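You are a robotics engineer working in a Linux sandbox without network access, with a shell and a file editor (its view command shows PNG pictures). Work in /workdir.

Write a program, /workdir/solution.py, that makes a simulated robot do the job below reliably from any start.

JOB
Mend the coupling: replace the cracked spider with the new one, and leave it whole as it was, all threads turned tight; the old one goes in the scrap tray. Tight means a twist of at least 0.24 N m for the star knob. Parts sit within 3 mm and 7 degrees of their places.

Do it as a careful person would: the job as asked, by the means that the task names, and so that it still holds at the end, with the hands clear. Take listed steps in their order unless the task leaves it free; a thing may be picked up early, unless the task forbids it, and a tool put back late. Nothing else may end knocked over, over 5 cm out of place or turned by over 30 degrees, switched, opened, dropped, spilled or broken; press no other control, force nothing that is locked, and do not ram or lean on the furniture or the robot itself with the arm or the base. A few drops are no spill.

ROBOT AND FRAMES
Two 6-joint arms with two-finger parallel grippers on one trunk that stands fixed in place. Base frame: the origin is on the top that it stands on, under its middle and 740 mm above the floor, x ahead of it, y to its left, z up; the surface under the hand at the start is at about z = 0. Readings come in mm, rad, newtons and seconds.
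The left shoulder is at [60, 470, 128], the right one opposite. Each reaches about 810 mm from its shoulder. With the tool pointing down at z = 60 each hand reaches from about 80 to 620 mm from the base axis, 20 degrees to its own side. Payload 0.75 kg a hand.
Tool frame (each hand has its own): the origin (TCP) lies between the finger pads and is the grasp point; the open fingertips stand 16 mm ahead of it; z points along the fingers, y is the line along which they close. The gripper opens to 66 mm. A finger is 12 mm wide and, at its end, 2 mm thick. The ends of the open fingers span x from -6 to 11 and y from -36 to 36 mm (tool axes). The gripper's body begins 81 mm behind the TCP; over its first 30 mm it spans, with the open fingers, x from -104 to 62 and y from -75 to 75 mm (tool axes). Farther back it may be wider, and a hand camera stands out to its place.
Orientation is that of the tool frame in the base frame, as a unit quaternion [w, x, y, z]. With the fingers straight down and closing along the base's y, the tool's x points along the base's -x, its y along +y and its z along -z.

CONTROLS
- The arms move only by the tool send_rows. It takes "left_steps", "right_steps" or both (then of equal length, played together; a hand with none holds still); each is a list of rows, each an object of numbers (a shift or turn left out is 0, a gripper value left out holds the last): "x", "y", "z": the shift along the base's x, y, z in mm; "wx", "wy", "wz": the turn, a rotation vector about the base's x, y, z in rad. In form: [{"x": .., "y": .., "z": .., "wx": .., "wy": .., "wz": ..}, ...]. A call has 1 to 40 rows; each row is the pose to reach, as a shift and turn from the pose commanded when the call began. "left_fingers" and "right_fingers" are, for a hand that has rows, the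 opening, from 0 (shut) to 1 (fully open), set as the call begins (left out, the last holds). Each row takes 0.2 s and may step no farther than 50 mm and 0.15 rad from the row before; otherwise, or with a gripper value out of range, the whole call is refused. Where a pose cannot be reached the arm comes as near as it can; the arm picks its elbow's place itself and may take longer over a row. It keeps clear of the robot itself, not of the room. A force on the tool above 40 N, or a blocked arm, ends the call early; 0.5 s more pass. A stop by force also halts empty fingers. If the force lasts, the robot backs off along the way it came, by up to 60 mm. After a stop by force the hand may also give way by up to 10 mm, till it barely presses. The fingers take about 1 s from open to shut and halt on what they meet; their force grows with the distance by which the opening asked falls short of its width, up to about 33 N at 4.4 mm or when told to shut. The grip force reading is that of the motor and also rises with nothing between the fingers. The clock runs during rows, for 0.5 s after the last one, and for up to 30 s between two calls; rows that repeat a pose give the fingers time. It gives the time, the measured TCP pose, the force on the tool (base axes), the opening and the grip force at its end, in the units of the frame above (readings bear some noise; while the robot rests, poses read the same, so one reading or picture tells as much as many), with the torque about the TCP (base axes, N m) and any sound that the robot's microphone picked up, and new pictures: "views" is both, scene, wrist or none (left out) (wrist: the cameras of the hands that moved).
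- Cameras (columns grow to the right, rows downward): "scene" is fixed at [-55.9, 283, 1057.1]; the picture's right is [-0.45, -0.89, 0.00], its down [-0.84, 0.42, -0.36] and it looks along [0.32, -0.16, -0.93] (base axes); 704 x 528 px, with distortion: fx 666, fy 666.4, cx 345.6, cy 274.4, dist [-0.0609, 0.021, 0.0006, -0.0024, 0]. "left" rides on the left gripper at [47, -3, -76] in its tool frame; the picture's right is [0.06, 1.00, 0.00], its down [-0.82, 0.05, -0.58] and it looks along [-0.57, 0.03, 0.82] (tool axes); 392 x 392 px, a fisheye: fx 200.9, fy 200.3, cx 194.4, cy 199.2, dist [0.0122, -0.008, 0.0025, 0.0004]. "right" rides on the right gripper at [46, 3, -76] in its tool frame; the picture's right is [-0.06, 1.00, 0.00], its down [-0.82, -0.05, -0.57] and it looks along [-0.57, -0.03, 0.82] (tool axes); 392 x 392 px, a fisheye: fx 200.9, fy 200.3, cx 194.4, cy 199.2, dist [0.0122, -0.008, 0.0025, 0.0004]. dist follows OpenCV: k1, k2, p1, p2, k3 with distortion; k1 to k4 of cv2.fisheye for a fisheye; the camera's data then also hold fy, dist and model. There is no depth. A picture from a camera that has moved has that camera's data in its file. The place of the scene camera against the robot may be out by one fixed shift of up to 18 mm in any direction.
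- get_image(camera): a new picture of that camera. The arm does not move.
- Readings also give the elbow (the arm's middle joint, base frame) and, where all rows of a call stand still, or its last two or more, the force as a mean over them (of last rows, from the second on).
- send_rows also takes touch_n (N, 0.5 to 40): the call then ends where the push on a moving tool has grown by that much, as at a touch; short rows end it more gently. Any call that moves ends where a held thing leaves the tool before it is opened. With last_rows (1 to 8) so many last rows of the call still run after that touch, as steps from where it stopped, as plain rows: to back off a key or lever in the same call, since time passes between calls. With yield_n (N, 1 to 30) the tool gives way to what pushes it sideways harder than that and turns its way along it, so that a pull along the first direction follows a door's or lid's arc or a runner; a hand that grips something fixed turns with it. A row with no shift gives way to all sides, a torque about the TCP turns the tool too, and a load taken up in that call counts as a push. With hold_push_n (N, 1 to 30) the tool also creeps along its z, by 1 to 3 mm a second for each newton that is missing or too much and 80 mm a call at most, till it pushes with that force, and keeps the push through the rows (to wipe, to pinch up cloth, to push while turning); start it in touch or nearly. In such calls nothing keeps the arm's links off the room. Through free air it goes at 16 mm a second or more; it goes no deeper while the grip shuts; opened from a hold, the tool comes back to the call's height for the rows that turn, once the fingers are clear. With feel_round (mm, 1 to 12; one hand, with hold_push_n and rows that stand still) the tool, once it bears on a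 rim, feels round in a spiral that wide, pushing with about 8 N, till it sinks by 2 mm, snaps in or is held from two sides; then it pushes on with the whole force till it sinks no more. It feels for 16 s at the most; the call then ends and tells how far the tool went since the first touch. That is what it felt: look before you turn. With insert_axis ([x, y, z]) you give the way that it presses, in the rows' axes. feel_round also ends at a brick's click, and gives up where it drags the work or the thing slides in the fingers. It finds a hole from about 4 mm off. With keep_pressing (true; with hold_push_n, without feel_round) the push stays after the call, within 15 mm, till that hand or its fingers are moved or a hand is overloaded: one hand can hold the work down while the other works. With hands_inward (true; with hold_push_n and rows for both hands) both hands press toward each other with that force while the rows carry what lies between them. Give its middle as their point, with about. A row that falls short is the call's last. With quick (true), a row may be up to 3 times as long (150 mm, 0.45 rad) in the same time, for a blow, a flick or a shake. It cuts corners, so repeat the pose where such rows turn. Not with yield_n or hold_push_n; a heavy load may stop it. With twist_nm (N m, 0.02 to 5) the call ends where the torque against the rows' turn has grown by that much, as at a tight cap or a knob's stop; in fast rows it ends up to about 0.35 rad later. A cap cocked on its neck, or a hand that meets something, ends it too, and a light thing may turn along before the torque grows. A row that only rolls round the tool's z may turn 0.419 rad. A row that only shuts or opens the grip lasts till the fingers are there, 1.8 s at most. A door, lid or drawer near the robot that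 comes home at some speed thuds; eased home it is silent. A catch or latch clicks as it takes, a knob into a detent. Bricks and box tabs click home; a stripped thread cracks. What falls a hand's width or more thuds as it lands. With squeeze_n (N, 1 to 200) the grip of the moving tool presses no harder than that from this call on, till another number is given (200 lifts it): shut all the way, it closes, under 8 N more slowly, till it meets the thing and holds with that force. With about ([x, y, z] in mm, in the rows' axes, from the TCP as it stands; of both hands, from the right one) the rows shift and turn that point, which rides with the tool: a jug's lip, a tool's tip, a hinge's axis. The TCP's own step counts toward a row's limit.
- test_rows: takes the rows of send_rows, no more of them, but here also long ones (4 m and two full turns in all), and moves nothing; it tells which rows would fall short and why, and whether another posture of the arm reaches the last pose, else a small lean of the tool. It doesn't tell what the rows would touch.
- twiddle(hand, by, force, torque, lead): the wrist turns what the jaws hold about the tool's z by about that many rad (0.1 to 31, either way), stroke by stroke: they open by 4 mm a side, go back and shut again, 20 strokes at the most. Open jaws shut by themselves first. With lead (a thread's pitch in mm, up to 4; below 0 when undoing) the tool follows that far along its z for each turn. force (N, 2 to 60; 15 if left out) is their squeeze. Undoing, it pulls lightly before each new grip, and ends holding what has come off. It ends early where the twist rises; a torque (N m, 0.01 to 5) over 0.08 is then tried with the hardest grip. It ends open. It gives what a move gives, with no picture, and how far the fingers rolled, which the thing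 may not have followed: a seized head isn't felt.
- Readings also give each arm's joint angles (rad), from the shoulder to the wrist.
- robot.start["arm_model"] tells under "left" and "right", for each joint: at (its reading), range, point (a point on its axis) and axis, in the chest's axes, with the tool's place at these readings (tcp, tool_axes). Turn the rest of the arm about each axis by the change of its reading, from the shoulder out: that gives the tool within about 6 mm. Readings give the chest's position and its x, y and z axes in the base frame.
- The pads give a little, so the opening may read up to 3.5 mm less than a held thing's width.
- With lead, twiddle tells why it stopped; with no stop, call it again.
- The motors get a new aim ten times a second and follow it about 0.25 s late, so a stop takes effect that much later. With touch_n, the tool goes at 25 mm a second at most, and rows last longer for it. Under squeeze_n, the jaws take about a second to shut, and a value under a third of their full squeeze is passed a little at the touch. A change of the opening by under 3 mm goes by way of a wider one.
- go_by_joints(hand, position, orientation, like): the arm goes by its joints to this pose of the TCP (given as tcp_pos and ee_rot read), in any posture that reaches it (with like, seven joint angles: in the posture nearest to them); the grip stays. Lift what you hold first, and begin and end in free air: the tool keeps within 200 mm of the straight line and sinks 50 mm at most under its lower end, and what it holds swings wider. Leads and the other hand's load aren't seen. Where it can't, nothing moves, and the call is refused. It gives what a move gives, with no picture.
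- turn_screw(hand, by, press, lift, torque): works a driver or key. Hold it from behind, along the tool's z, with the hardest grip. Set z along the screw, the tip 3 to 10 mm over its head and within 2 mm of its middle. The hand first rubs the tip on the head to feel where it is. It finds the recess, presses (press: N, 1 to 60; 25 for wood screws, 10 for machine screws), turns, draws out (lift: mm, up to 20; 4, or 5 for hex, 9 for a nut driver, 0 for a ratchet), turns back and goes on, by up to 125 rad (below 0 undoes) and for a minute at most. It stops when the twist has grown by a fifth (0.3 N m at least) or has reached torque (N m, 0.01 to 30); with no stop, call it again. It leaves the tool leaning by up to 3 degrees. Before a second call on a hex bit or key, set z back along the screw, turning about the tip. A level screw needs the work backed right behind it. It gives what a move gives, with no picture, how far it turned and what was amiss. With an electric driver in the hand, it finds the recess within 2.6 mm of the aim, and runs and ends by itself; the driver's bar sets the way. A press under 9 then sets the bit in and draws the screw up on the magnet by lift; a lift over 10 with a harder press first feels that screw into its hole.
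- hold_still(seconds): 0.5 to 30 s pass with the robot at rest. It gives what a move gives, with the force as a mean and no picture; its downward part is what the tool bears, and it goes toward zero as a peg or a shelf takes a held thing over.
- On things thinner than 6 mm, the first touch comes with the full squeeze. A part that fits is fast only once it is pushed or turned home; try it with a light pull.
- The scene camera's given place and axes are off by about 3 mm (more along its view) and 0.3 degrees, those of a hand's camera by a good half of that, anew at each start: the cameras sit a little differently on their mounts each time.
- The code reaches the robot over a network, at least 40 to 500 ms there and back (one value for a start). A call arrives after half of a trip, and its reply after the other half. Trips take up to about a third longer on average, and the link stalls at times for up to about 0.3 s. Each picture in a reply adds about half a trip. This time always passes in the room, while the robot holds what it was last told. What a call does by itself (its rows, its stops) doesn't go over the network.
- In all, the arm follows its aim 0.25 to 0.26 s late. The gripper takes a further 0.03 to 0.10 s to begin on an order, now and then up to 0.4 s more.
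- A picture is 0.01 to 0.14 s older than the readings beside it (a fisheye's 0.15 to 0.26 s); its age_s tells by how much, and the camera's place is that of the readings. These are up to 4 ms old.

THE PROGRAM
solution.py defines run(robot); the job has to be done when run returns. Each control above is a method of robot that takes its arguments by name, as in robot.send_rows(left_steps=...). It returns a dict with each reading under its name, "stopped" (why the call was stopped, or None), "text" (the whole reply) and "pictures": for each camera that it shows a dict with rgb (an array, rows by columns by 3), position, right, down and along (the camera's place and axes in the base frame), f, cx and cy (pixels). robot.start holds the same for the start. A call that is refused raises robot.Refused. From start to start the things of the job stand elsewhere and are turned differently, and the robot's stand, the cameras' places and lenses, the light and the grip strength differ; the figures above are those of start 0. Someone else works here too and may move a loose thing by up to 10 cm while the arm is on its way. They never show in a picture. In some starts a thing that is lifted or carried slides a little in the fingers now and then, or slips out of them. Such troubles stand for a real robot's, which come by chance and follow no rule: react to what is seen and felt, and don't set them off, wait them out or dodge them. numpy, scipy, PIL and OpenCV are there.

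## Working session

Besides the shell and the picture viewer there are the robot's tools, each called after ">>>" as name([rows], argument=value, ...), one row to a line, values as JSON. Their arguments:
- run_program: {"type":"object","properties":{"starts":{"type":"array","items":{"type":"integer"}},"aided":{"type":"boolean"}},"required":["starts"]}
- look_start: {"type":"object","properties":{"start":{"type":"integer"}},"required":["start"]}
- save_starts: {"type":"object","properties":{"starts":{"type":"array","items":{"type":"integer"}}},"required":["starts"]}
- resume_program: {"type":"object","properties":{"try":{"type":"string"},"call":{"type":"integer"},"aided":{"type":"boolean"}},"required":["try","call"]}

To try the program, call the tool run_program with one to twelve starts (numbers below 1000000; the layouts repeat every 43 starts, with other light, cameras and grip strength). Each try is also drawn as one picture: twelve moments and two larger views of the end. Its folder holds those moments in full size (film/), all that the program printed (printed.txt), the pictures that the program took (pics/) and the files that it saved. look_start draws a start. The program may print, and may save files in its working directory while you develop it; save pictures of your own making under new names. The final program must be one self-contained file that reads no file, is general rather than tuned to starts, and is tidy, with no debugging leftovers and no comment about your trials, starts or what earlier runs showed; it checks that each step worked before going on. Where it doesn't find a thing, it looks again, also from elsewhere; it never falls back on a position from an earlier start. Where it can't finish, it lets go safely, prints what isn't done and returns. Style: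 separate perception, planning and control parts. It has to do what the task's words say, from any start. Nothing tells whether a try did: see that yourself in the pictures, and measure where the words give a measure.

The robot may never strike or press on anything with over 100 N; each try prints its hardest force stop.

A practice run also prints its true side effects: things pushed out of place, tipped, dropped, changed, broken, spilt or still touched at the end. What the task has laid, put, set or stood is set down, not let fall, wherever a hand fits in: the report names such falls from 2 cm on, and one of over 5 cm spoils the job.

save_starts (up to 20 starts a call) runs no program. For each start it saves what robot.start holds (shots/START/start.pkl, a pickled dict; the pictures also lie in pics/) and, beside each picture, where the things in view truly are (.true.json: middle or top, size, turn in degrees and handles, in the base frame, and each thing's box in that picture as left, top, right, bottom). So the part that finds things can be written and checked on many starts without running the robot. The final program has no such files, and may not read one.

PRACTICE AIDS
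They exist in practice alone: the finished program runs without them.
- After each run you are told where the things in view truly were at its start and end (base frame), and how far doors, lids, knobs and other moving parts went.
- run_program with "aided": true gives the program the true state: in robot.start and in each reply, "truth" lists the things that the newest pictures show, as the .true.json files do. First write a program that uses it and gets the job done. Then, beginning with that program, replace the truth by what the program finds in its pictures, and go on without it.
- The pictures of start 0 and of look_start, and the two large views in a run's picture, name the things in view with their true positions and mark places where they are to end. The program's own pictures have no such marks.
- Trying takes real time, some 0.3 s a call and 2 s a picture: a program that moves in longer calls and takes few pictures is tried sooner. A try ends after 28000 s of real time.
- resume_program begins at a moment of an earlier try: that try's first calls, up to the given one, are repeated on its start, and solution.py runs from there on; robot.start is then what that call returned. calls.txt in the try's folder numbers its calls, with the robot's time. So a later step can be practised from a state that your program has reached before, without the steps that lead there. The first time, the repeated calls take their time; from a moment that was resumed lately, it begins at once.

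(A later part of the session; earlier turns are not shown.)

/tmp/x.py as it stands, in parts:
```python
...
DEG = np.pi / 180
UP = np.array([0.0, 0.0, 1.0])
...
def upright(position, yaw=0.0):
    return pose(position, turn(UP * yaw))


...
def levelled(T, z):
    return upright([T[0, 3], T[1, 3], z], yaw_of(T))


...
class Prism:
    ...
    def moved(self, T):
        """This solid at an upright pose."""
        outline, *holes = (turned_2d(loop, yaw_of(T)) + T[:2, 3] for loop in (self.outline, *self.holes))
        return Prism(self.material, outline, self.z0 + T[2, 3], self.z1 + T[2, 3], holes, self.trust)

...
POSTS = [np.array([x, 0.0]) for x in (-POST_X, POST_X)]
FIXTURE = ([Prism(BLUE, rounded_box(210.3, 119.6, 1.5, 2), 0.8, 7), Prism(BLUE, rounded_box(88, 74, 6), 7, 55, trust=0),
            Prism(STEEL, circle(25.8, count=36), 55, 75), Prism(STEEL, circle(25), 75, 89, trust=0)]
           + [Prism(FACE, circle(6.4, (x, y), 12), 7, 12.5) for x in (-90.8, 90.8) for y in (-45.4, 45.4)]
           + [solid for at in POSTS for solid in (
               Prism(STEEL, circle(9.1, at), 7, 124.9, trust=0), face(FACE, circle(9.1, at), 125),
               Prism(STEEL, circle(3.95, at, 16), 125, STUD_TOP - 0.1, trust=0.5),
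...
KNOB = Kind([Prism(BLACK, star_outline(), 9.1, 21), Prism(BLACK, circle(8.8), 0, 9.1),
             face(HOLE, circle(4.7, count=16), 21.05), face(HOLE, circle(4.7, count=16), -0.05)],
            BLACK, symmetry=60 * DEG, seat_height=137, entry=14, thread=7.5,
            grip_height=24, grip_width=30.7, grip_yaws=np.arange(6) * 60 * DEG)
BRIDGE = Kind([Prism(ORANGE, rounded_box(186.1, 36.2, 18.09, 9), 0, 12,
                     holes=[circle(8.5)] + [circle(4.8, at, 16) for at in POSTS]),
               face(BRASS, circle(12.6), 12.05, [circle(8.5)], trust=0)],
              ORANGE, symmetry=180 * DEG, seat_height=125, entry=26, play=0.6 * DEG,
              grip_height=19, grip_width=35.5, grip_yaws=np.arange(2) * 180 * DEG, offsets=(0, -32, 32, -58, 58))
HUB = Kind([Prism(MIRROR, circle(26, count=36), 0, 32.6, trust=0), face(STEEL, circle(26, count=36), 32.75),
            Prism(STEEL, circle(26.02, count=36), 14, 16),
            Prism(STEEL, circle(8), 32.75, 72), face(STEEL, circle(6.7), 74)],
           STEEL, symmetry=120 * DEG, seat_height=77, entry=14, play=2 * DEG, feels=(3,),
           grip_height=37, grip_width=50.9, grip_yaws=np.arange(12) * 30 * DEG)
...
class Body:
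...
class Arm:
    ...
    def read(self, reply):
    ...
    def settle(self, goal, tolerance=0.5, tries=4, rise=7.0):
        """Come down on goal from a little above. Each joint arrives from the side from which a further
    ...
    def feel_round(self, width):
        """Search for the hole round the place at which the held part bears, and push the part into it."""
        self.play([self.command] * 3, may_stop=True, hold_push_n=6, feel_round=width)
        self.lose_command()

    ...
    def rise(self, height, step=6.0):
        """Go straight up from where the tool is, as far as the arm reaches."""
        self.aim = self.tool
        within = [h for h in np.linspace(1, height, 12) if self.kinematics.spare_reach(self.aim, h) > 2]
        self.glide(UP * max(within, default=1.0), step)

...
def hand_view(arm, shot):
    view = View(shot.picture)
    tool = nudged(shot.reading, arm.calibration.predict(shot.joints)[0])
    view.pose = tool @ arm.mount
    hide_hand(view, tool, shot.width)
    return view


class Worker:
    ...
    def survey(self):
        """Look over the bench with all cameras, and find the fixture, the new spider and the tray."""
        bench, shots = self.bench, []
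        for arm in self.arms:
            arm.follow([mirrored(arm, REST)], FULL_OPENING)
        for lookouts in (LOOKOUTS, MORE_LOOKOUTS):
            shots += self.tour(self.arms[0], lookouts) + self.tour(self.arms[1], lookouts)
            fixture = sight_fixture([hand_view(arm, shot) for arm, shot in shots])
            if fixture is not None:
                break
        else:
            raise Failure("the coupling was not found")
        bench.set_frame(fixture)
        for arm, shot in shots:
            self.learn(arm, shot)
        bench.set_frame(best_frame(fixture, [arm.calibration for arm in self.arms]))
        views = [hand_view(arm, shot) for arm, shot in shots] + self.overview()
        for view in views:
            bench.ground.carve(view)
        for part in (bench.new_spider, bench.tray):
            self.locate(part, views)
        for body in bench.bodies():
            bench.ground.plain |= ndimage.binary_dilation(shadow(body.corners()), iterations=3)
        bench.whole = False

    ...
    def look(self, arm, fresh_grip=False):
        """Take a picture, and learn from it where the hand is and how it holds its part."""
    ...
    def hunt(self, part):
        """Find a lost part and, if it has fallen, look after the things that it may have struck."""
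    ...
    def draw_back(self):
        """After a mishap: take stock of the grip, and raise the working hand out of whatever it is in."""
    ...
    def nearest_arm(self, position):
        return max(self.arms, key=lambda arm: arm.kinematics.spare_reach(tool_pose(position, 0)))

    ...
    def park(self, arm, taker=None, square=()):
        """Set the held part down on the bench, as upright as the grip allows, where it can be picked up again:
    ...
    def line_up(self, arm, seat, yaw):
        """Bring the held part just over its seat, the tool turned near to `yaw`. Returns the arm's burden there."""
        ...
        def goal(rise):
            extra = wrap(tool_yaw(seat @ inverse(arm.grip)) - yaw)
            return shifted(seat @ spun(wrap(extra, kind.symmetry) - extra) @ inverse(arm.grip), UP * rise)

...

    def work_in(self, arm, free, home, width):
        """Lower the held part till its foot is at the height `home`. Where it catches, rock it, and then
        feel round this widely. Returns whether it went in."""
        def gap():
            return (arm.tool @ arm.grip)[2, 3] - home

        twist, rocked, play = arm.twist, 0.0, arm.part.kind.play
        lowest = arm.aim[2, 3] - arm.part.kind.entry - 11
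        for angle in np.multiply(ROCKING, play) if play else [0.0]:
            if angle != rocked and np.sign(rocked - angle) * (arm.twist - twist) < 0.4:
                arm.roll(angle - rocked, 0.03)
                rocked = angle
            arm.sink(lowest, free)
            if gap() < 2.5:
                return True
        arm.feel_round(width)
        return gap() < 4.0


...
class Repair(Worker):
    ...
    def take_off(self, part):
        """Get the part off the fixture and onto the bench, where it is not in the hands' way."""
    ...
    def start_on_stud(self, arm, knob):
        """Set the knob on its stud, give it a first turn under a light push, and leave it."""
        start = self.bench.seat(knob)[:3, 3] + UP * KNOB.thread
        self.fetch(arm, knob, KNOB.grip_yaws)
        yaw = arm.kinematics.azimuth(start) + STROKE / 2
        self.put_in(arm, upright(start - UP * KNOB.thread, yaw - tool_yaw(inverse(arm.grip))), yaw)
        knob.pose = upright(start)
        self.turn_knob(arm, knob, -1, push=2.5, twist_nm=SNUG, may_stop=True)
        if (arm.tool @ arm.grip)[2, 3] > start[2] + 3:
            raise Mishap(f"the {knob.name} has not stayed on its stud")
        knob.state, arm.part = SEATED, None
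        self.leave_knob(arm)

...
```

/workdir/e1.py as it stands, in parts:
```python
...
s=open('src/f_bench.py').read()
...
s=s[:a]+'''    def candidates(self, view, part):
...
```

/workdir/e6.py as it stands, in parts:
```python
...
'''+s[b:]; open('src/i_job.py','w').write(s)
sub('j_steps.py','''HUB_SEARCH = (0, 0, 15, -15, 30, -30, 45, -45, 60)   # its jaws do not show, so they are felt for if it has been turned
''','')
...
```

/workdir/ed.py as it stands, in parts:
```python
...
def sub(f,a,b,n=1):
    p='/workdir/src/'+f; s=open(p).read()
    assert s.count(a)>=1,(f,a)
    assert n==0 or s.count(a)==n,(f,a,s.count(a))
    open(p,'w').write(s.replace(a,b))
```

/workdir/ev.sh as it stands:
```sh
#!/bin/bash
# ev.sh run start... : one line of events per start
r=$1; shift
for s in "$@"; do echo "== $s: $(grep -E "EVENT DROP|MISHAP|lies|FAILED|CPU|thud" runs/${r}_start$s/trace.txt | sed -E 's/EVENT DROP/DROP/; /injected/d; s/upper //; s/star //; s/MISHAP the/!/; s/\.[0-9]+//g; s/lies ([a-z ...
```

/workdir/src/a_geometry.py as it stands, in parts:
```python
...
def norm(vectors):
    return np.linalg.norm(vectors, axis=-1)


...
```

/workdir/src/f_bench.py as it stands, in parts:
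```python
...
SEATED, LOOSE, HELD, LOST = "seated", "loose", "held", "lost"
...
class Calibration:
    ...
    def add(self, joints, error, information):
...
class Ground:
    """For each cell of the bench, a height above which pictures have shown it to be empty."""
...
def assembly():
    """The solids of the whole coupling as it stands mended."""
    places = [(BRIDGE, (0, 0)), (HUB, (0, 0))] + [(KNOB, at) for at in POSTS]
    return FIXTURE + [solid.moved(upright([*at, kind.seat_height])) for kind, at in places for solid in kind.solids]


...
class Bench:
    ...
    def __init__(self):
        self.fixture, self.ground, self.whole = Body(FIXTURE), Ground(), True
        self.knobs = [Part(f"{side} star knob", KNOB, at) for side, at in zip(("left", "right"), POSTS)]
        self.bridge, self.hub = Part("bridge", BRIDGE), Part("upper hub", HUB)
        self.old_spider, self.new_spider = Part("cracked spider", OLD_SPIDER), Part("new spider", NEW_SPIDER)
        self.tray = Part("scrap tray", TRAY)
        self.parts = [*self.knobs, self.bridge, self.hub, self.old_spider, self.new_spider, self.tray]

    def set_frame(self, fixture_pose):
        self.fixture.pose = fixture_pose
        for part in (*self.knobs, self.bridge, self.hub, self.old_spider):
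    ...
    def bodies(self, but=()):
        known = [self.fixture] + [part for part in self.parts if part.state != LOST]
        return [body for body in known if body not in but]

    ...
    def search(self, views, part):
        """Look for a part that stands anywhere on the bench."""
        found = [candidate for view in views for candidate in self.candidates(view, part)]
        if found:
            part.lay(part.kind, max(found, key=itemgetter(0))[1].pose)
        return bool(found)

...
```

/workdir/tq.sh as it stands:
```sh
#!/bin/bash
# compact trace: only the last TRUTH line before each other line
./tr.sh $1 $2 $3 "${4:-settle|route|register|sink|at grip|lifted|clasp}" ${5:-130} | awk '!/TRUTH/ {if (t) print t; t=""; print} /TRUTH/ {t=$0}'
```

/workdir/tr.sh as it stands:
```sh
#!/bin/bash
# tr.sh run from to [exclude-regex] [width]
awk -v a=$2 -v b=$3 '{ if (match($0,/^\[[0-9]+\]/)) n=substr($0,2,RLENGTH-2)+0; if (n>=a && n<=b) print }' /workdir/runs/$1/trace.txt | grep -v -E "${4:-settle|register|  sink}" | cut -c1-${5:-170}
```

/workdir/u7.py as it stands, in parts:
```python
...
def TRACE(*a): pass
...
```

```bash
cd /workdir && ./tq.sh 027_start36 544 572 "register|route" 200 | cut -c1-170; echo; ./tq.sh 027_start34 484 500 "register|route" 200 | cut -c1-170; diff <(sed -n '/def put_in/,$p' bak/src_ctx9b/i_job.py) <(sed -n '/def put_in/,$p' src/i_job.py)
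```

```text
[544]    TRUTH star knob (295.0, 74.0, 163.0) 91.0 1 [152.0, 173.0]
[544] settle [ 0.71 -1.07  4.85] [-0.48  0.06  0.  ] [0. 0. 0. 0. 0. 0.] [ 0.7 -0.6  3.3]
[545]    TRUTH star knob (297.0, 73.0, 167.0) 91.0 1 [156.0, 178.0]
[545] settle [-1.01  0.03  0.19] [ 0.01  0.06 -0.01] [ -2.17  -0.77 -13.18   4.76   8.01  -2.  ] [ 0.3 -0.3  3.2]
[546]    TRUTH star knob (297.0, 73.0, 166.0) 91.0 1 [155.0, 177.0]
[546] settle [-0.51  0.83  1.66] [-0.31 -0.1   0.06] [ -1.51  -1.47 -12.41   5.14   8.22  -1.45] [-1.5  3.5  0.7]
[547]    TRUTH star knob (297.0, 74.0, 167.0) 91.0 1 [156.0, 177.0]
[547] settle [-0.99 -0.19  1.  ] [ 0.09 -0.18  0.07] [ -1.67  -3.87 -10.36   5.53   6.92  -1.33] [ 0.2 -0.5  4.3]
[548]    TRUTH star knob (295.0, 74.0, 165.0) 91.0 1 [155.0, 176.0]
[548] settle [ 0.9  -0.06  1.97] [-0.15 -0.26  0.07] [ -0.58  -4.38 -10.6    4.41   7.53   0.2 ] [ 2.1 -2.2  3.7]
[549]    TRUTH star knob (297.0, 74.0, 168.0) 91.0 1 [157.0, 179.0]
[549] settle [-0.89 -0.38 -0.42] [ 0.01 -0.1  -0.02] [ -0.72  -4.92 -11.75   3.64   7.84   0.48] [ 0.9 -1.2  2.5]
[550] grip left star knob 0 63 0.91 [-0.17  0.05 23.57] [-0.13  0.59] -60.2
[551]    TRUTH star knob (297.0, 74.0, 165.0) 91.0 1 [154.0, 176.0]
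[551] over seat [-0.66 -0.27 -0.53] [-0.15  0.05 -0.  ]
[552]    TRUTH star knob (297.0, 73.0, 163.0) 91.0 1 [153.0, 174.0]
[552]   sink [300.23  76.3  174.59] [ 1.06 -0.21  2.02] [ 4.  -4.3 12.7]
[553]    TRUTH star knob (297.0, 73.0, 163.0) 91.0 2 [152.0, 175.0]
[553]   sink [299.94  75.7  174.05] [ 0.77 -0.82  4.48] [ 2.5 -3.5 13.1]
[553] offered left star knob 5.98 0.0 -0.03
[554] EVENT send_rows 1154.3 [291.3, 66.9, 165.3] [218.2, -433.2, 285.2] the left tool went since the first touch: [-1.9, -2.0, -9.4] | stopped in row 3 (left hand): it s
[554]    TRUTH star knob (295.0, 71.0, 157.0) 92.0 27 [139.0, 175.0]
[554] offered left star knob -3.61 0.0 0.0
[556]    TRUTH star knob (295.0, 75.0, 155.0) 153.0 0 [144.0, 165.0]
[556] stroke 143.46 [297.93  76.7  163.84] 0.04 [-6.7 12.1 -1.8] -2.62
[562] match left star knob 65 0.76 [298.23  77.9  144.  ] 153.18 0.2
[563] settle [ 0.34  0.83 -0.73] [-0.19  0.06 -0.14] [  0.12  -5.23 -10.88   3.14   7.     1.23] [ 0.5 -0.2  3.1]
[564] match left star knob 88 0.82 [297.89  78.04 142.87] 153.25 0.5
[565]   sink [297.07  76.77 179.02] [-0.73 -1.25  0.14] [ 0.7 -1.5  3. ]
[566]   sink [297.16  76.89 172.94] [-0.64 -1.13  1.07] [ 1.1 -1.4  3.5]
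[567]   sink [296.84  77.51 167.1 ] [-0.96 -0.51  0.23] [ 0.3 -2.7  3.9]
[568] match left star knob 106 0.86 [297.92  77.99 142.8 ] 153.22 0.45
[568] at grip [ 0.92  0.29 -0.15] [-0.27  0.29 -0.04]
[569] clasp left star knob 30.4 [ 2.  -3.9  9.4]

[484]    TRUTH star knob (296.0, 24.0, 166.0) 89.0 5 [153.0, 178.0]
[484] settle [-0.01  0.55  1.65] [-0.05  0.01 -0.23] [  0.34 -11.07   1.84   3.48  -5.25   2.65] [  8.5 -16.3   3.4]
[485]    TRUTH star knob (296.0, 24.0, 166.0) 88.0 5 [154.0, 179.0]
[485] settle [0.3  0.55 1.16] [0.11 0.18 0.01] [  0.15 -11.81   1.44   3.61  -4.36   1.25] [  9.6 -17.2   3.7]
[486]    TRUTH star knob (296.0, 25.0, 168.0) 88.0 5 [156.0, 180.0]
[486] settle [ 0.51 -0.76 -0.66] [-0.05 -0.15  0.03] [ -0.37 -11.21  -0.74   4.14  -1.86   0.75] [ 3.  -6.1 -0.7]
[487] grip right star knob 0 56 0.81 [-1.83 -0.11 26.21] [-0.56  0.5 ] 60.89
[488]    TRUTH star knob (296.0, 25.0, 167.0) 88.0 5 [154.0, 179.0]
[488] over seat [ 0.07 -0.2  -2.43] [ 0.03 -0.09  0.03]
[489]    TRUTH star knob (297.0, 25.0, 164.0) 88.0 5 [151.0, 176.0]
[489]   sink [299.44  22.31 177.48] [0.82 0.37 2.29] [  7.9 -14.7   5.3]
[490]    TRUTH star knob (297.0, 25.0, 164.0) 88.0 6 [151.0, 176.0]
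[490]   sink [299.33  22.21 177.48] [0.71 0.27 5.29] [  5.8 -10.5   6.2]
[490] offered right star knob 6.78 0.0 -0.05
[491] EVENT send_rows 1183.3 [296.4, 21.9, 165.9] [228.2, -434.4, 288.9] the left tool went since the first touch: [-2.6, -1.5, -8.4] | stopped in row 3 (left hand): it s
[491]    TRUTH star knob (295.0, 24.0, 157.0) 89.0 9 [144.0, 170.0]
[491] offered right star knob -1.68 0.0 -0.05
[493]    TRUTH star knob (295.0, 25.0, 154.0) 148.0 0 [144.0, 165.0]
[493] stroke 143.45 [298.66  22.88 166.5 ] 0.02 [-6.6 13.6 -5.2] -2.58
[499] match right star knob 88 0.97 [297.43  23.7  143.8 ] 148.07 0.13
[500] settle [-0.83  0.25  0.71] [ 0.03 -0.14  0.16] [ -0.21 -10.49  -1.31   3.58  -2.56   1.03] [  8.6 -15.7   5.2]
2,3c2
<         """Offer the held part to its seat, twice if need be.
<         If it will not go in, set it down, to be looked at and gripped anew."""
---
>         """Offer the held part to its seat. If it will not go in, set it down, to be looked at and gripped anew."""
5c4
<         for width in (3, 5):
---
>         for width in part.kind.feels:
9a9,10
>             arm.rise(15, 3.0)
>             self.look(arm)
24c25
<         for _ in range(3):
---
>         for _ in range(4):
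27c28,30
<             miss = difference(goal(kind.entry + 4), arm.tool)
---
>             free, arm.aim = arm.burden(), goal(kind.entry + 4)
>             arm.glide(-UP * 3, 1.6)
>             miss = difference(arm.aim, arm.tool)
29c32
<             if norm(miss[:2]) < 0.6 and norm(miss[3:]) < 0.8 * DEG:
---
>             if norm(miss[:2]) < 0.9 and norm(miss[3:]) < 0.9 * DEG:
33d35
<         free, arm.aim = arm.burden(), goal(kind.entry + 4)
44c46
<         lowest = arm.aim[2, 3] - arm.part.kind.entry - 14
---
>         lowest = arm.aim[2, 3] - arm.part.kind.entry - 11
```

```bash
cd /workdir && ./tq.sh 027_start34 474 484 "register|route" 200 | cut -c1-170; cat > u9.py <<'E'
import re,glob,os,collections,numpy as np
S=collections.defaultdict(list)
for d in sorted(glob.glob('runs/02[1-7]_start*')):
    if not os.path.exists(d+'/trace.txt'): continue
    L=[l for l in open(d+'/trace.txt').read().split('\n') if 'TRUTH' not in l and 'register' not in l]
    for i,l in enumerate(L):
        if 'over seat' in l:
            j=i-1
            while 'route' not in L[j] and 'over seat' not in L[j]: j-=1
            if 'over seat' in L[j]: continue
            name=[re.search(r'grip (.*?) \d',a)[1] for a in L[j:i] if '] grip' in a][0]
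            st=[[list(map(float,g.split())) for g in re.findall(r'\[([^\]]*)\]',a)[1:]] for a in L[j:i] if 'settle' in a]
            S['knob' if 'knob' in name else name].append((st[0][0][2],max(s[0][2] for s in st),st[0][3][2],len(st),np.hypot(*st[0][0][:2]),np.hypot(*st[-1][0][:2])))
for n,v in S.items():
    v=np.array(v); print(n,len(v),'first z miss pct',np.percentile(v[:,0],[5,25,50,75,95]).round(1),'>3.5:',(v[:,1]>3.5).mean().round(2),'force>9',(v[:,2]>9).mean().round(2),'n',v[:,3].mean().round(1),'xy first',np.percentile(v[:,4],[50,90]).round(1),'last',np.percentile(v[:,5],[50,90]).round(1))
E
python3 u9.py
```

```text
[474]    TRUTH star knob (297.0, 26.0, 189.0) 87.0 5 [176.0, 201.0]
[474] grip right star knob 0 54 0.77 [-1.81 -0.1  26.19] [-0.54  0.53] 60.85
[475]    TRUTH star knob (296.0, 25.0, 162.0) 88.0 5 [150.0, 174.0]
[475] settle [ 0.59 -0.62  5.38] [-0.93 -0.22  0.16] [0. 0. 0. 0. 0. 0.] [  4.9 -10.9   1.8]
[476]    TRUTH star knob (297.0, 24.0, 164.0) 89.0 5 [152.0, 177.0]
[476] settle [-1.03  0.48  3.27] [ 0.03 -0.2  -0.18] [-1.9  -8.35 -2.26  3.79 -3.94  1.16] [  6.2 -10.9   0.8]
[477]    TRUTH star knob (297.0, 25.0, 167.0) 89.0 5 [154.0, 179.0]
[477] settle [-0.31 -0.44  0.98] [-0.05 -0.12 -0.08] [ -0.67 -10.19  -4.02   2.21  -0.84   0.73] [  7.8 -17.1   3.8]
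[478]    TRUTH star knob (296.0, 24.0, 168.0) 88.0 5 [155.0, 180.0]
[478] settle [ 0.3   0.26 -0.11] [-0.05  0.04  0.  ] [ -0.21 -10.19  -5.01   1.76  -0.36   0.72] [  8.8 -16.1   3.3]
[479] grip right star knob 0 56 0.81 [-1.82 -0.11 26.2 ] [-0.55  0.52] 60.87
[480]    TRUTH star knob (296.0, 23.0, 167.0) 88.0 6 [154.0, 179.0]
[480] over seat [ 0.1   1.05 -1.97] [0.27 0.18 0.01]
[481]    TRUTH star knob (297.0, 25.0, 170.0) 88.0 6 [157.0, 182.0]
[481] settle [-0.49 -0.38 -2.27] [0.12 0.19 0.19] [ -0.56 -10.48  -4.4    2.07  -0.83   0.43] [ 5.1 -8.9  0.9]
[482]    TRUTH star knob (297.0, 24.0, 169.0) 88.0 5 [157.0, 181.0]
[482] settle [-0.8   0.21 -1.64] [ 0.03  0.26 -0.13] [-0.39 -9.19 -3.19  3.03 -1.77  2.24] [  7.1 -14.    3.3]
[483]    TRUTH star knob (297.0, 25.0, 167.0) 88.0 5 [155.0, 180.0]
[483] settle [-0.92 -0.18 -0.16] [-0.12 -0.22  0.03] [-0.47 -9.53 -0.97  4.18 -2.91  1.65] [  7.3 -11.5   2.3]
[484]    TRUTH star knob (296.0, 24.0, 166.0) 89.0 5 [153.0, 178.0]
[484] settle [-0.01  0.55  1.65] [-0.05  0.01 -0.23] [  0.34 -11.07   1.84   3.48  -5.25   2.65] [  8.5 -16.3   3.4]
new spider 56 first z miss pct [3.9 4.3 4.6 5.  5.8] >3.5: 1.0 force>9 0.02 n 4.5 xy first [1.4 2.1] last [0.3 1.1]
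upper hub 61 first z miss pct [0.4 3.3 3.9 4.7 6.3] >3.5: 0.77 force>9 0.2 n 5.2 xy first [1.4 2.1] last [0.4 1.2]
bridge 52 first z miss pct [ 2.4  5.7  6.5  8.3 12.1] >3.5: 0.96 force>9 0.06 n 5.0 xy first [0.7 1.5] last [0.4 1.1]
knob 104 first z miss pct [1.6 3.5 4.6 5.7 8.1] >3.5: 0.81 force>9 0.08 n 4.6 xy first [1.  2.1] last [0.4 1. ]
```

```bash
cd /workdir && cat > u10.py <<'E'
import re,glob,os,numpy as np
R=[]
for d in sorted(glob.glob('runs/02[0-7]_start*')):
    if not os.path.exists(d+'/trace.txt'): continue
    L=[l for l in open(d+'/trace.txt').read().split('\n') if 'TRUTH' not in l and 'register' not in l]
    F=[l for l in L if '] F ' in l]
    if not F: continue
    f=list(map(float,re.findall(r'\[([^\]]*)\]',F[0])[1].split())); yaw=np.radians(float(F[0].split()[-1]))
    for i,l in enumerate(L):
        if 'offered' in l and 'knob' in l:
            nx=[a for a in L[i+1:i+3] if 'EVENT' not in a][0]
            if 'stroke' in nx:
                t=np.array(list(map(float,re.findall(r'\[([^\]]*)\]',nx)[1].split())))
                s=np.array(f[:2])+(-75 if 'left' in l else 75)*np.array([np.cos(yaw),np.sin(yaw)])
                R.append((np.linalg.norm(t[:2]-s),t[2],float(l.split()[-3]),d))
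R.sort(); a=np.array([r[:3] for r in R]); print(len(R),np.percentile(a,[0,5,50,95,100],axis=0).round(1)); print(R[-5:])
E
python3 u10.py; grep -n "whole\|assembly\|feels" src/*.py; grep -n "def moved" -A6 src/a_geometry.py
```

```text
110 [[ 1.000e-01  1.618e+02 -4.400e+00]
 [ 3.000e-01  1.636e+02 -2.300e+00]
 [ 1.200e+00  1.670e+02 -9.000e-01]
 [ 2.500e+00  1.693e+02  7.000e-01]
 [ 1.520e+01  1.707e+02  2.000e+00]]
[(np.float64(2.7292150241512014), np.float64(168.12), -0.76, 'runs/027_start41'), (np.float64(2.738469780496166), np.float64(166.16), 0.78, 'runs/023_start73'), (np.float64(2.91446134109379), np.float64(165.76), -1.06, 'runs/021_start13'), (np.float64(3.053602174413327), np.float64(170.29), -0.12, 'runs/023_start74'), (np.float64(15.15710209848178), np.float64(163.06), -4.4, 'runs/027_start36')]
src/b_parts.py:50:    feels: tuple = (3, 5)      # how widely it is felt round for its seat, try by try, before it is gripped anew
src/b_parts.py:97:           STEEL, symmetry=120 * DEG, seat_height=77, entry=14, play=2 * DEG, feels=(3,),
src/c_edges.py:156:    """The shift of the whole outline in the picture, up to `reach` pixels, that meets most of its edges."""
src/f_bench.py:120:def assembly():
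src/f_bench.py:121:    """The solids of the whole coupling as it stands mended."""
src/f_bench.py:131:            fit = fit_body([view], Body(assembly(), levelled(place, 0)), [25, 25, 12, 0.04, 0.04, 0.15],
src/f_bench.py:146:        self.fixture, self.ground, self.whole = Body(FIXTURE), Ground(), True
src/f_bench.py:176:        solids = assembly() if self.whole else FIXTURE
src/f_bench.py:177:        others = [part for part in self.parts if part.state != LOST and not (self.whole and part.state == SEATED)]
src/i_job.py:77:        bench.whole = False
src/i_job.py:360:        for width in part.kind.feels:
190:    def moved(self, T):
191-        """This solid at an upright pose."""
192-        outline, *holes = (turned_2d(loop, yaw_of(T)) + T[:2, 3] for loop in (self.outline, *self.holes))
193-        return Prism(self.material, outline, self.z0 + T[2, 3], self.z1 + T[2, 3], holes, self.trust)
194-
195-    def corners(self):
196-        return np.vstack([np.c_[self.outline, np.full(len(self.outline), z)] for z in (self.z0, self.z1)])
```

```bash
cd /workdir && python3 - <<'E'
from ed import sub
sub('b_parts.py',"    feels: tuple = (3, 5)      # how widely it is felt round for its seat, try by try, before it is gripped anew\n","")
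sub('b_parts.py'," play=2 * DEG, feels=(3,),"," play=2 * DEG,")
sub('f_bench.py','''def assembly():
    """The solids of the whole coupling as it stands mended."""
    places = [(BRIDGE, (0, 0)), (HUB, (0, 0))] + [(KNOB, at) for at in POSTS]
    return FIXTURE + [solid.moved(upright([*at, kind.seat_height])) for kind, at in places for solid in kind.solids]


def sight_fixture(views):
    """The fixture's pose, from all the views that show its bridge, or None."""''','''def assembly(parts):
    """The solids of the fixture with these parts in their seats."""
    return FIXTURE + [solid.moved(upright([*part.at, part.kind.seat_height]))
                      for part in parts for solid in part.standing.solids]


def sight_fixture(views, solids):
    """The pose of the whole coupling, made of these solids, from all the views that show its bridge, or None."""''')
sub('f_bench.py',"Body(assembly(), levelled(place, 0))","Body(solids, levelled(place, 0))")
sub('f_bench.py',"self.fixture, self.ground, self.whole = Body(FIXTURE), Ground(), True","self.fixture, self.ground = Body(FIXTURE), Ground()")
sub('f_bench.py','''self.new_spider, self.tray]

    def set_frame''','''self.new_spider, self.tray]
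        self.landmarks = [self.bridge, self.hub, *self.knobs]   # seated parts that are sighted along with the fixture

    def set_frame''')
sub('f_bench.py','''        solids = assembly() if self.whole else FIXTURE
        others = [part for part in self.parts if part.state != LOST and not (self.whole and part.state == SEATED)]
''','''        solids, others = assembly(self.landmarks), self.bodies([self.fixture, *self.landmarks])
''')
sub('i_job.py',"bench.whole = False","bench.landmarks = []")
sub('i_job.py',"sight_fixture([hand_view(arm, shot) for arm, shot in shots])","sight_fixture([hand_view(arm, shot) for arm, shot in shots], assembly(bench.landmarks))")
sub('i_job.py','''        for width in part.kind.feels:
            free = self.line_up(arm, seat, yaw)
            if self.work_in(arm, free, seat[2, 3] + part.kind.thread, width):
                return
            self.draw_back()
            arm.rise(15, 3.0)
            self.look(arm)
        self.park(arm)
''','''        if self.work_in(arm, self.line_up(arm, seat, yaw), seat[:3, 3] + UP * part.kind.thread):
            return
        self.draw_back()
        arm.rise(15, 3.0)
        self.look(arm)
        self.park(arm)
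''')
sub('i_job.py','''        self.look(arm)
        for _ in range(4):
''','''        self.look(arm)
        arm.settle(goal(kind.entry + 16), 2.0, 2)   # learns the loaded arm's sag while the part cannot touch
        for _ in range(4):
''')
sub('i_job.py','''    def work_in(self, arm, free, home, width):
        """Lower the held part till its foot is at the height `home`. Where it catches, rock it, and then
        feel round this widely. Returns whether it went in."""
        def gap():
            TRACE('offered', arm.part.name, (arm.tool @ arm.grip)[2, 3] - home, rocked / DEG, arm.twist - twist)
            return (arm.tool @ arm.grip)[2, 3] - home
''','''    def work_in(self, arm, free, home):
        """Lower the held part till its foot is at `home`. Where it catches, rock it, and then feel round.
        Returns whether it went in. A hand that ends too deep, or off to a side, has only swung it in the fingers."""
        def gap():
            TRACE('offered', arm.part.name, (arm.tool @ arm.grip)[2, 3] - home[2], rocked / DEG, arm.twist - twist)
            return (arm.tool @ arm.grip)[:3, 3] - home
''')
sub('i_job.py','''            if gap() < 2.5:
                return True
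        arm.feel_round(width)
        return gap() < 4.0''','''            if gap()[2] < 2.5:
                return True
        arm.feel_round(3)
        miss = gap()
        return -3.0 < miss[2] < 4.0 and norm(miss[:2]) < 5.0''')
sub('j_steps.py','''        if (arm.tool @ arm.grip)[2, 3] > start[2] + 3:
            raise Mishap''','''        miss = (arm.tool @ arm.grip)[:3, 3] - start
        if miss[2] > 3 or norm(miss[:2]) > 7:
            raise Mishap''')
sub('j_steps.py','''        start = self.bench.seat(knob)[:3, 3] + UP * KNOB.thread
''','''        start = self.bench.seat(knob)[:3, 3] + UP * KNOB.thread
        self.bench.landmarks = [self.bench.bridge, self.bench.hub]
''')
E
python3 mkfinal.py /tmp/x.py | grep -v shadows; grep -n "def bodies" -A4 src/f_bench.py
cat > exp9.py <<'E'

RNG=np.random.default_rng(int(time.time()*1e6)%1000003)
MODE=['missing','refused','blind'][int(RNG.integers(3))]
DONE=set()
_fit_over=Repair.fit_over
def fit_over(self,hub,spider):
    if 'once' not in DONE:
        DONE.add('once'); TRACE('EVENT DROP mode',MODE)
        if MODE!='refused':
            self.take_off(spider); spider.pose,spider.state=self.bench.seat(spider),SEATED
    return _fit_over(self,hub,spider)
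Repair.fit_over=fit_over
_into=Repair.look_into_seat
def look_into_seat(self,spider):
    if MODE=='blind' and spider is self.bench.new_spider and 'blind' not in DONE:
        DONE.add('blind'); return True
    return _into(self,spider)
Repair.look_into_seat=look_into_seat
_work_in=Worker.work_in
def work_in(self,arm,free,home):
    ok=_work_in(self,arm,free,home)
    if MODE=='refused' and arm.part.name not in DONE and arm.part.kind in (HUB,KNOB):
        DONE.add(arm.part.name); return False
    return ok
Worker.work_in=work_in
def screw_on(self,knob):
    seat=self.bench.seat(knob); arm=self.nearest_arm(seat[:3,3]+UP*60)
    if knob.state==LOST: self.hunt(knob)
    if knob.state!=SEATED: self.start_on_stud(arm,knob)
Repair.screw_on=screw_on
E
python3 build.py exp9.py
```

```text
undefined []
unused []
unread attributes set()
2237 lines; over 120: 0 over 130: 0 max 120
162:    def bodies(self, but=()):
163-        known = [self.fixture] + [part for part in self.parts if part.state != LOST]
164-        return [body for body in known if body not in but]
165-
166-    def neighbours(self, part, places, gap):
```

>>> run_program(starts=[36,148,34,13,9,20,7], aided=true)

```text
start 36: the program ran to its end; ended at 978 s after 442 calls; force stops 0; side effects: none; picture: runs/028_start36/film.png
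truly, at the start (base frame, mm): new spider middle [335.0, 262.0, 8.0], turned -180.0 degrees; upper hub middle [295.0, 0.0, 114.0], turned -90.0 degrees; bearing bridge middle [295.0, 0.0, 131.0], turned -90.0 degrees; star knob middle [295.0, 75.0, 148.0], turned -90.0 degrees; star knob middle [295.0, -75.0, 148.0], turned -90.0 degrees; cracked spider middle [295.0, 0.0, 83.0], turned -90.0 degrees; scrap tray top [395.0, -250.0, 4.0], turned -94.0 degrees; scrap tray middle [395.0, -250.0, 15.0], turned -94.0 degrees; leaflet middle [580.0, 238.0, 133.0], turned -97.0 degrees
truly, at the end (base frame, mm): new spider middle [386.0, 386.0, 8.0], turned 89.0 degrees; upper hub middle [161.0, 229.0, 26.0], turned 89.0 degrees; bearing bridge middle [155.0, -13.0, 6.0], turned -91.0 degrees; star knob middle [145.0, 272.0, 13.0], turned 76.0 degrees; cracked spider middle [395.0, -249.0, 12.0], turned -4.0 degrees; scrap tray top [396.0, -250.0, 4.0], turned -94.0 degrees; inner plate middle [355.0, -450.0, 16.0], turned -89.0 degrees; pin link middle [260.0, -555.0, 23.0], turned -93.0 degrees; inner plate middle [415.0, -450.0, 16.0], turned -92.0 degrees; plate rest middle [415.0, -450.0, 7.0], turned -90.0 degrees; inner plate middle [475.0, -450.0, 16.0], turned -89.0 degrees; pin link middle [260.0, -685.0, 23.0], turned -86.0 degrees; scrap tray middle [396.0, -250.0, 15.0], turned -94.0 degrees; bush link middle [465.0, -570.0, 14.0], turned -88.0 degrees; leaflet middle [580.0, 238.0, 133.0], turned -97.0 degrees
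Stopped, as neither hand can get at the left star knob. Not done: fit the upper hub; fit the bridge; screw the left star knob tight; screw the right star knob tight; move the hands clear.

start 148: the program ran to its end; ended at 1267 s after 637 calls; force stops 0; side effects: none; picture: runs/028_start148/film.png
truly, at the start (base frame, mm): new spider middle [141.0, -18.0, 8.0], turned -177.0 degrees; upper hub middle [295.0, 0.0, 114.0], turned -90.0 degrees; bearing bridge middle [295.0, 0.0, 131.0], turned -90.0 degrees; star knob middle [295.0, 75.0, 148.0], turned -90.0 degrees; star knob middle [295.0, -75.0, 148.0], turned -90.0 degrees; cracked spider middle [295.0, 0.0, 83.0], turned -90.0 degrees; scrap tray top [395.0, -250.0, 4.0], turned -94.0 degrees; scrap tray middle [395.0, -250.0, 15.0], turned -94.0 degrees; leaflet middle [532.0, 262.0, 133.0], turned -83.0 degrees
truly, at the end (base frame, mm): new spider middle [295.0, 0.0, 83.0], turned -91.0 degrees; upper hub middle [295.0, 0.0, 114.0], turned -92.0 degrees; bearing bridge middle [295.0, 0.0, 131.0], turned -90.0 degrees; star knob middle [295.0, 75.0, 154.0], turned 91.0 degrees; star knob middle [295.0, -75.0, 154.0], turned 30.0 degrees; cracked spider middle [393.0, -249.0, 12.0], turned 176.0 degrees; scrap tray top [396.0, -250.0, 4.0], turned -94.0 degrees; inner plate middle [355.0, -450.0, 16.0], turned -89.0 degrees; pin link middle [260.0, -555.0, 23.0], turned -93.0 degrees; inner plate middle [415.0, -450.0, 16.0], turned -92.0 degrees; plate rest middle [415.0, -450.0, 7.0], turned -90.0 degrees; inner plate middle [475.0, -450.0, 16.0], turned -89.0 degrees; scrap tray middle [396.0, -250.0, 15.0], turned -94.0 degrees; pin link middle [260.0, -685.0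, 23.0], turned -86.0 degrees; bush link middle [465.0, -570.0, 14.0], turned -88.0 degrees; leaflet middle [532.0, 262.0, 133.0], turned -83.0 degrees
The coupling is mended.

start 34: the program ran to its end; ended at 1203 s after 501 calls; force stops 0; side effects: none; picture: runs/028_start34/film.png
truly, at the start (base frame, mm): new spider middle [110.0, 179.0, 8.0], turned -143.0 degrees; upper hub middle [295.0, 100.0, 114.0], turned -90.0 degrees; bearing bridge middle [295.0, 100.0, 131.0], turned -90.0 degrees; star knob middle [295.0, 175.0, 148.0], turned -90.0 degrees; star knob middle [295.0, 25.0, 148.0], turned -90.0 degrees; cracked spider middle [295.0, 100.0, 83.0], turned -90.0 degrees; scrap tray top [395.0, -150.0, 4.0], turned -94.0 degrees; pin link middle [260.0, -455.0, 23.0], turned -93.0 degrees; inner plate middle [355.0, -350.0, 16.0], turned -89.0 degrees; pin link middle [260.0, -585.0, 23.0], turned -86.0 degrees; leaflet middle [547.0, 305.0, 133.0], turned -98.0 degrees; inner plate middle [415.0, -350.0, 16.0], turned -92.0 degrees; bush link middle [465.0, -470.0, 14.0], turned -88.0 degrees; plate rest middle [415.0, -350.0, 7.0], turned -90.0 degrees; inner plate middle [475.0, -350.0, 16.0], turned -89.0 degrees; bush link middle [469.0, -600.0, 14.0], turned -94.0 degrees
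truly, at the end (base frame, mm): new spider middle [295.0, 100.0, 83.0], turned 90.0 degrees; upper hub middle [295.0, 100.0, 114.0], turned -91.0 degrees; bearing bridge middle [294.0, 100.0, 131.0], turned -90.0 degrees; star knob middle [295.0, 175.0, 154.0], turned 160.0 degrees; star knob middle [295.0, 25.0, 154.0], turned 149.0 degrees; cracked spider middle [395.0, -151.0, 12.0], turned -154.0 degrees; scrap tray top [395.0, -149.0, 4.0], turned -94.0 degrees; pin link middle [260.0, -455.0, 23.0], turned -93.0 degrees; inner plate middle [355.0, -350.0, 16.0], turned -89.0 degrees; pin link middle [260.0, -585.0, 23.0], turned -86.0 degrees; inner plate middle [415.0, -350.0, 16.0], turned -92.0 degrees; plate rest middle [415.0, -350.0, 7.0], turned -90.0 degrees; bush link middle [465.0, -470.0, 14.0], turned -88.0 degrees; inner plate middle [475.0, -350.0, 16.0], turned -89.0 degrees; pin cap middle [260.0, -705.0, 8.0], turned 90.0 degrees; leaflet middle [547.0, 305.0, 133.0], turned -98.0 degrees
The coupling is mended.

start 13: the program ran to its end; ended at 1289 s after 636 calls; force stops 0; side effects: none; picture: runs/028_start13/film.png
truly, at the start (base frame, mm): new spider middle [126.0, 105.0, 8.0], turned -94.0 degrees; upper hub middle [245.0, 50.0, 114.0], turned -90.0 degrees; bearing bridge middle [245.0, 50.0, 131.0], turned -90.0 degrees; star knob middle [245.0, 125.0, 148.0], turned -90.0 degrees; star knob middle [245.0, -25.0, 148.0], turned -90.0 degrees; cracked spider middle [245.0, 50.0, 83.0], turned -90.0 degrees; scrap tray top [291.0, -109.0, 4.0], turned -175.0 degrees; scrap tray middle [291.0, -109.0, 15.0], turned -175.0 degrees; leaflet middle [543.0, 239.0, 133.0], turned -90.0 degrees; inner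 plate middle [305.0, -400.0, 16.0], turned -89.0 degrees
truly, at the end (base frame, mm): new spider middle [245.0, 50.0, 83.0], turned 29.0 degrees; upper hub middle [245.0, 50.0, 114.0], turned -91.0 degrees; bearing bridge middle [245.0, 51.0, 131.0], turned -90.0 degrees; star knob middle [245.0, 125.0, 154.0], turned -150.0 degrees; star knob middle [245.0, -25.0, 154.0], turned 161.0 degrees; cracked spider middle [291.0, -108.0, 12.0], turned 95.0 degrees; scrap tray top [291.0, -109.0, 4.0], turned -175.0 degrees; inner plate middle [305.0, -400.0, 16.0], turned -89.0 degrees; pin link middle [210.0, -505.0, 23.0], turned -93.0 degrees; inner plate middle [365.0, -400.0, 16.0], turned -92.0 degrees; plate rest middle [365.0, -400.0, 7.0], turned -90.0 degrees; inner plate middle [425.0, -400.0, 16.0], turned -89.0 degrees; pin link middle [210.0, -635.0, 23.0], turned -86.0 degrees; bush link middle [415.0, -520.0, 14.0], turned -88.0 degrees; bush link middle [419.0, -650.0, 14.0], turned -94.0 degrees; leaflet middle [543.0, 239.0, 133.0], turned -90.0 degrees
The coupling is mended.

start 9: the program ran to its end; ended at 1187 s after 605 calls; force stops 0; side effects: none; picture: runs/028_start9/film.png
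truly, at the start (base frame, mm): new spider middle [286.0, 268.0, 8.0], turned -23.0 degrees; upper hub middle [295.0, 0.0, 114.0], turned -90.0 degrees; bearing bridge middle [295.0, 0.0, 131.0], turned -90.0 degrees; star knob middle [295.0, 75.0, 148.0], turned -90.0 degrees; star knob middle [295.0, -75.0, 148.0], turned -90.0 degrees; cracked spider middle [295.0, 0.0, 83.0], turned -90.0 degrees; scrap tray top [395.0, -250.0, 4.0], turned -94.0 degrees; scrap tray middle [395.0, -250.0, 15.0], turned -94.0 degrees; leaflet middle [543.0, 129.0, 133.0], turned -98.0 degrees; inner plate middle [355.0, -450.0, 16.0], turned -89.0 degrees
truly, at the end (base frame, mm): new spider middle [295.0, 0.0, 83.0], turned 89.0 degrees; upper hub middle [295.0, 0.0, 114.0], turned -91.0 degrees; bearing bridge middle [294.0, 0.0, 131.0], turned -90.0 degrees; star knob middle [295.0, 75.0, 154.0], turned 31.0 degrees; star knob middle [295.0, -75.0, 154.0], turned 90.0 degrees; cracked spider middle [395.0, -251.0, 12.0], turned -174.0 degrees; scrap tray top [395.0, -250.0, 4.0], turned -94.0 degrees; inner plate middle [355.0, -450.0, 16.0], turned -89.0 degrees; pin link middle [260.0, -555.0, 23.0], turned -93.0 degrees; inner plate middle [415.0, -450.0, 16.0], turned -92.0 degrees; plate rest middle [415.0, -450.0, 7.0], turned -90.0 degrees; inner plate middle [475.0, -450.0, 16.0], turned -89.0 degrees; scrap tray middle [395.0, -250.0, 15.0], turned -94.0 degrees; pin link middle [260.0, -685.0, 23.0], turned -86.0 degrees; bush link middle [465.0, -570.0, 14.0], turned -88.0 degrees; bush link middle [469.0, -700.0, 14.0], turned -94.0 degrees
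The coupling is mended.

start 20: the program ran to its end; ended at 1157 s after 523 calls; force stops 0; side effects: none; picture: runs/028_start20/film.png
truly, at the start (base frame, mm): new spider middle [187.0, 162.0, 8.0], turned 87.0 degrees; upper hub middle [295.0, 100.0, 114.0], turned -90.0 degrees; bearing bridge middle [295.0, 100.0, 131.0], turned -90.0 degrees; star knob middle [295.0, 175.0, 148.0], turned -90.0 degrees; star knob middle [295.0, 25.0, 148.0], turned -90.0 degrees; cracked spider middle [295.0, 100.0, 83.0], turned -90.0 degrees; scrap tray top [395.0, -150.0, 4.0], turned -94.0 degrees; pin link middle [260.0, -455.0, 23.0], turned -93.0 degrees; inner plate middle [355.0, -350.0, 16.0], turned -89.0 degrees; pin link middle [260.0, -585.0, 23.0], turned -86.0 degrees; inner plate middle [415.0, -350.0, 16.0], turned -92.0 degrees; bush link middle [465.0, -470.0, 14.0], turned -88.0 degrees; plate rest middle [415.0, -350.0, 7.0], turned -90.0 degrees; inner plate middle [475.0, -350.0, 16.0], turned -89.0 degrees; bush link middle [469.0, -600.0, 14.0], turned -94.0 degrees; leaflet middle [583.0, 329.0, 133.0], turned -86.0 degrees
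truly, at the end (base frame, mm): new spider middle [295.0, 100.0, 83.0], turned 149.0 degrees; upper hub middle [295.0, 100.0, 114.0], turned -91.0 degrees; bearing bridge middle [295.0, 99.0, 131.0], turned -90.0 degrees; star knob middle [295.0, 175.0, 154.0], turned 41.0 degrees; star knob middle [295.0, 25.0, 154.0], turned 31.0 degrees; cracked spider middle [394.0, -151.0, 12.0], turned 175.0 degrees; scrap tray top [395.0, -150.0, 4.0], turned -94.0 degrees; pin link middle [260.0, -455.0, 23.0], turned -93.0 degrees; inner plate middle [355.0, -350.0, 16.0], turned -89.0 degrees; pin link middle [260.0, -585.0, 23.0], turned -86.0 degrees; inner plate middle [415.0, -350.0, 16.0], turned -92.0 degrees; plate rest middle [415.0, -350.0, 7.0], turned -90.0 degrees; bush link middle [465.0, -470.0, 14.0], turned -88.0 degrees; inner plate middle [475.0, -350.0, 16.0], turned -89.0 degrees; pin cap middle [260.0, -705.0, 8.0], turned 90.0 degrees; bush link middle [469.0, -600.0, 14.0], turned -94.0 degrees
The coupling is mended.

start 7: the program ran to its end; ended at 965 s after 480 calls; force stops 0; side effects: none; picture: runs/028_start7/film.png
truly, at the start (base frame, mm): new spider middle [207.0, -3.0, 8.0], turned 108.0 degrees; upper hub middle [295.0, -50.0, 114.0], turned -90.0 degrees; bearing bridge middle [295.0, -50.0, 131.0], turned -90.0 degrees; star knob middle [295.0, 25.0, 148.0], turned -90.0 degrees; star knob middle [295.0, -125.0, 148.0], turned -90.0 degrees; cracked spider middle [295.0, -50.0, 83.0], turned -90.0 degrees; scrap tray top [395.0, -300.0, 4.0], turned -94.0 degrees; scrap tray middle [395.0, -300.0, 15.0], turned -94.0 degrees; leaflet middle [552.0, 223.0, 133.0], turned -96.0 degrees; inner plate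 middle [355.0, -500.0, 16.0], turned -89.0 degrees; inner plate middle [415.0, -500.0, 16.0], turned -92.0 degrees; plate rest middle [415.0, -500.0, 7.0], turned -90.0 degrees
truly, at the end (base frame, mm): new spider middle [295.0, -50.0, 83.0], turned 29.0 degrees; upper hub middle [295.0, -50.0, 114.0], turned -91.0 degrees; bearing bridge middle [295.0, -50.0, 131.0], turned -90.0 degrees; star knob middle [295.0, 25.0, 154.0], turned -155.0 degrees; star knob middle [295.0, -125.0, 154.0], turned 146.0 degrees; cracked spider middle [394.0, -299.0, 12.0], turned 176.0 degrees; scrap tray top [395.0, -300.0, 4.0], turned -94.0 degrees; inner plate middle [355.0, -500.0, 16.0], turned -89.0 degrees; pin link middle [260.0, -605.0, 23.0], turned -93.0 degrees; inner plate middle [415.0, -500.0, 16.0], turned -92.0 degrees; plate rest middle [415.0, -500.0, 7.0], turned -90.0 degrees; scrap tray middle [395.0, -300.0, 15.0], turned -94.0 degrees; inner plate middle [475.0, -500.0, 16.0], turned -89.0 degrees; pin link middle [260.0, -735.0, 23.0], turned -86.0 degrees; bush link middle [465.0, -620.0, 14.0], turned -88.0 degrees; leaflet middle [552.0, 223.0, 133.0], turned -96.0 degrees
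The coupling is mended.
```

```bash
cd /workdir && W=1100 ./ev.sh 028 36 148 34 13 9 20 7; python3 t41.py "upper hub" 028; python3 u3.py 028; grep -H "shows" runs/028_start*/trace.txt | cut -c6-
```

```text
== 36: 297:DROP mode blind;370:! new spider does not show under the hub;386:! left arm was stopped: stopped in row 10 (left hand): the held thing left the tool; the commanded pose is now the measured one;415:hub@ 90;430:left knob@ 50;435:bridge@ 0;438:FAILED neither hand can get at the left knob ;442:CPU 39;
== 148: 177:! bridge is no longer in the fingers;308:DROP mode blind;377:! new spider does not show under the hub;452:new spider@ 0;637:CPU 32;
== 34: 242:! new spider is not where it was;277:DROP mode missing;333:new spider@ 0;501:CPU 26;
== 13: 296:DROP mode refused;361:! hub did not go home;373:hub@ 0;491:! left knob did not go home;504:left knob@ 0;590:! right knob did not go home;603:right knob@ 0;636:CPU 37;
== 9: 297:DROP mode refused;341:! hub did not go home;354:hub@ 0;472:! left knob did not go home;485:left knob@ 0;558:! right knob did not go home;571:right knob@ 0;605:CPU 38;
== 20: 284:DROP mode blind;310:! hub is not where it was;321:hub@ 0;359:new spider@ 0;523:CPU 30;
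== 7: 249:DROP mode missing;308:new spider@ 0;480:CPU 25;
028_start13   over [ 0.1 -0.6] drift [-0.5 -1.6] true [ 0. -2.] yaw -86 tilt 3 | 4 11.53 0.68
028_start13   over [-0.4  0.3] drift [-0.  -0.8] true [0. 0.] yaw -91 tilt 0 | 1 0.73 0.73
028_start148  over [0.3 0.5] drift [0.  0.4] true [0. 1.] yaw -88 tilt 1 | 2 8.7 -1.72
028_start148  over [-0.2  0.5] drift [-0.   0.8] true [0. 1.] yaw -84 tilt 1 | 7 14.52 0.44
028_start20   over [-0.4  0.1] drift [ 0.1 -0.1] true [0. 0.] yaw -91 tilt 0 | 1 0.51 0.51
028_start34   over [-0.2 -0.3] drift [ 0.  -0.7] true [0. 0.] yaw -91 tilt 1 | 1 0.99 0.99
028_start36   over [-0.3  0.7] drift [-0.7  0.5] true [-1.  1.] yaw -89 tilt 0 | 1 -2.28 -2.28
028_start7    over [0.8 0.2] drift [0.2 0.6] true [0. 0.] yaw -91 tilt 0 | 1 -0.24 -0.24
028_start9    over [ 0.3 -0.6] drift [-0.2 -0.4] true [ 0. -1.] yaw -90 tilt 0 | 1 -0.13 -0.13
028_start9    over [0.4 0.5] drift [-0.2  0.6] true [0. 0.] yaw -91 tilt 0 | 1 1.69 1.69
hub 10 first ok 7  by drift [('0-0.5', 5, 6), ('0.5-0.8', 1, 2), ('0.8-1.2', 1, 1), ('1.2-2', 0, 1), ('2-99', 0, 0)]
    028_start13 [ 0.1 -0.6  0.5] [[-0.7, -1.1, 2.1], [-0.5, -1.6, 3.1], [-0.6, -1.6, 5.5]] 4 11.53 0.68
    028_start148 [0.3 0.5 0. ] [[0.0, 0.0, 1.0], [0.0, 0.4, 1.8], [-0.1, 0.1, 2.7]] 2 8.7 -1.72
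    028_start148 [-0.2  0.5 -0.3] [[-0.0, 0.8, 2.5]] 7 14.52 0.44
spider 11 first ok 9  by drift [('0-0.5', 9, 11), ('0.5-0.8', 0, 0), ('0.8-1.2', 0, 0), ('1.2-2', 0, 0), ('2-99', 0, 0)]
bridge 6 first ok 6  by drift [('0-0.5', 4, 4), ('0.5-0.8', 1, 1), ('0.8-1.2', 1, 1), ('1.2-2', 0, 0), ('2-99', 0, 0)]
knob 16 first ok 14  by drift [('0-0.5', 12, 14), ('0.5-0.8', 2, 2), ('0.8-1.2', 0, 0), ('1.2-2', 0, 0), ('2-99', 0, 0)]
    028_start20 [-0.1  0.2  1.4] [[-0.3, 0.0, 1.5], [0.0, 0.3, 4.1]] 2 5.63 -2.5
    028_start7 [-0.2  0.3 -0.1] [[0.2, 0.0, 2.2], [0.3, 0.4, 3.8]] 2 5.28 -2.31
028_start13/trace.txt:[406] shows new spider 22 20
028_start148/trace.txt:[377] shows new spider 30 0
028_start148/trace.txt:[532] shows new spider 28 21
028_start20/trace.txt:[424] shows new spider 28 22
028_start34/trace.txt:[399] shows new spider 30 22
028_start36/trace.txt:[370] shows new spider 32 0
028_start7/trace.txt:[379] shows new spider 28 24
028_start9/trace.txt:[392] shows new spider 28 22
```

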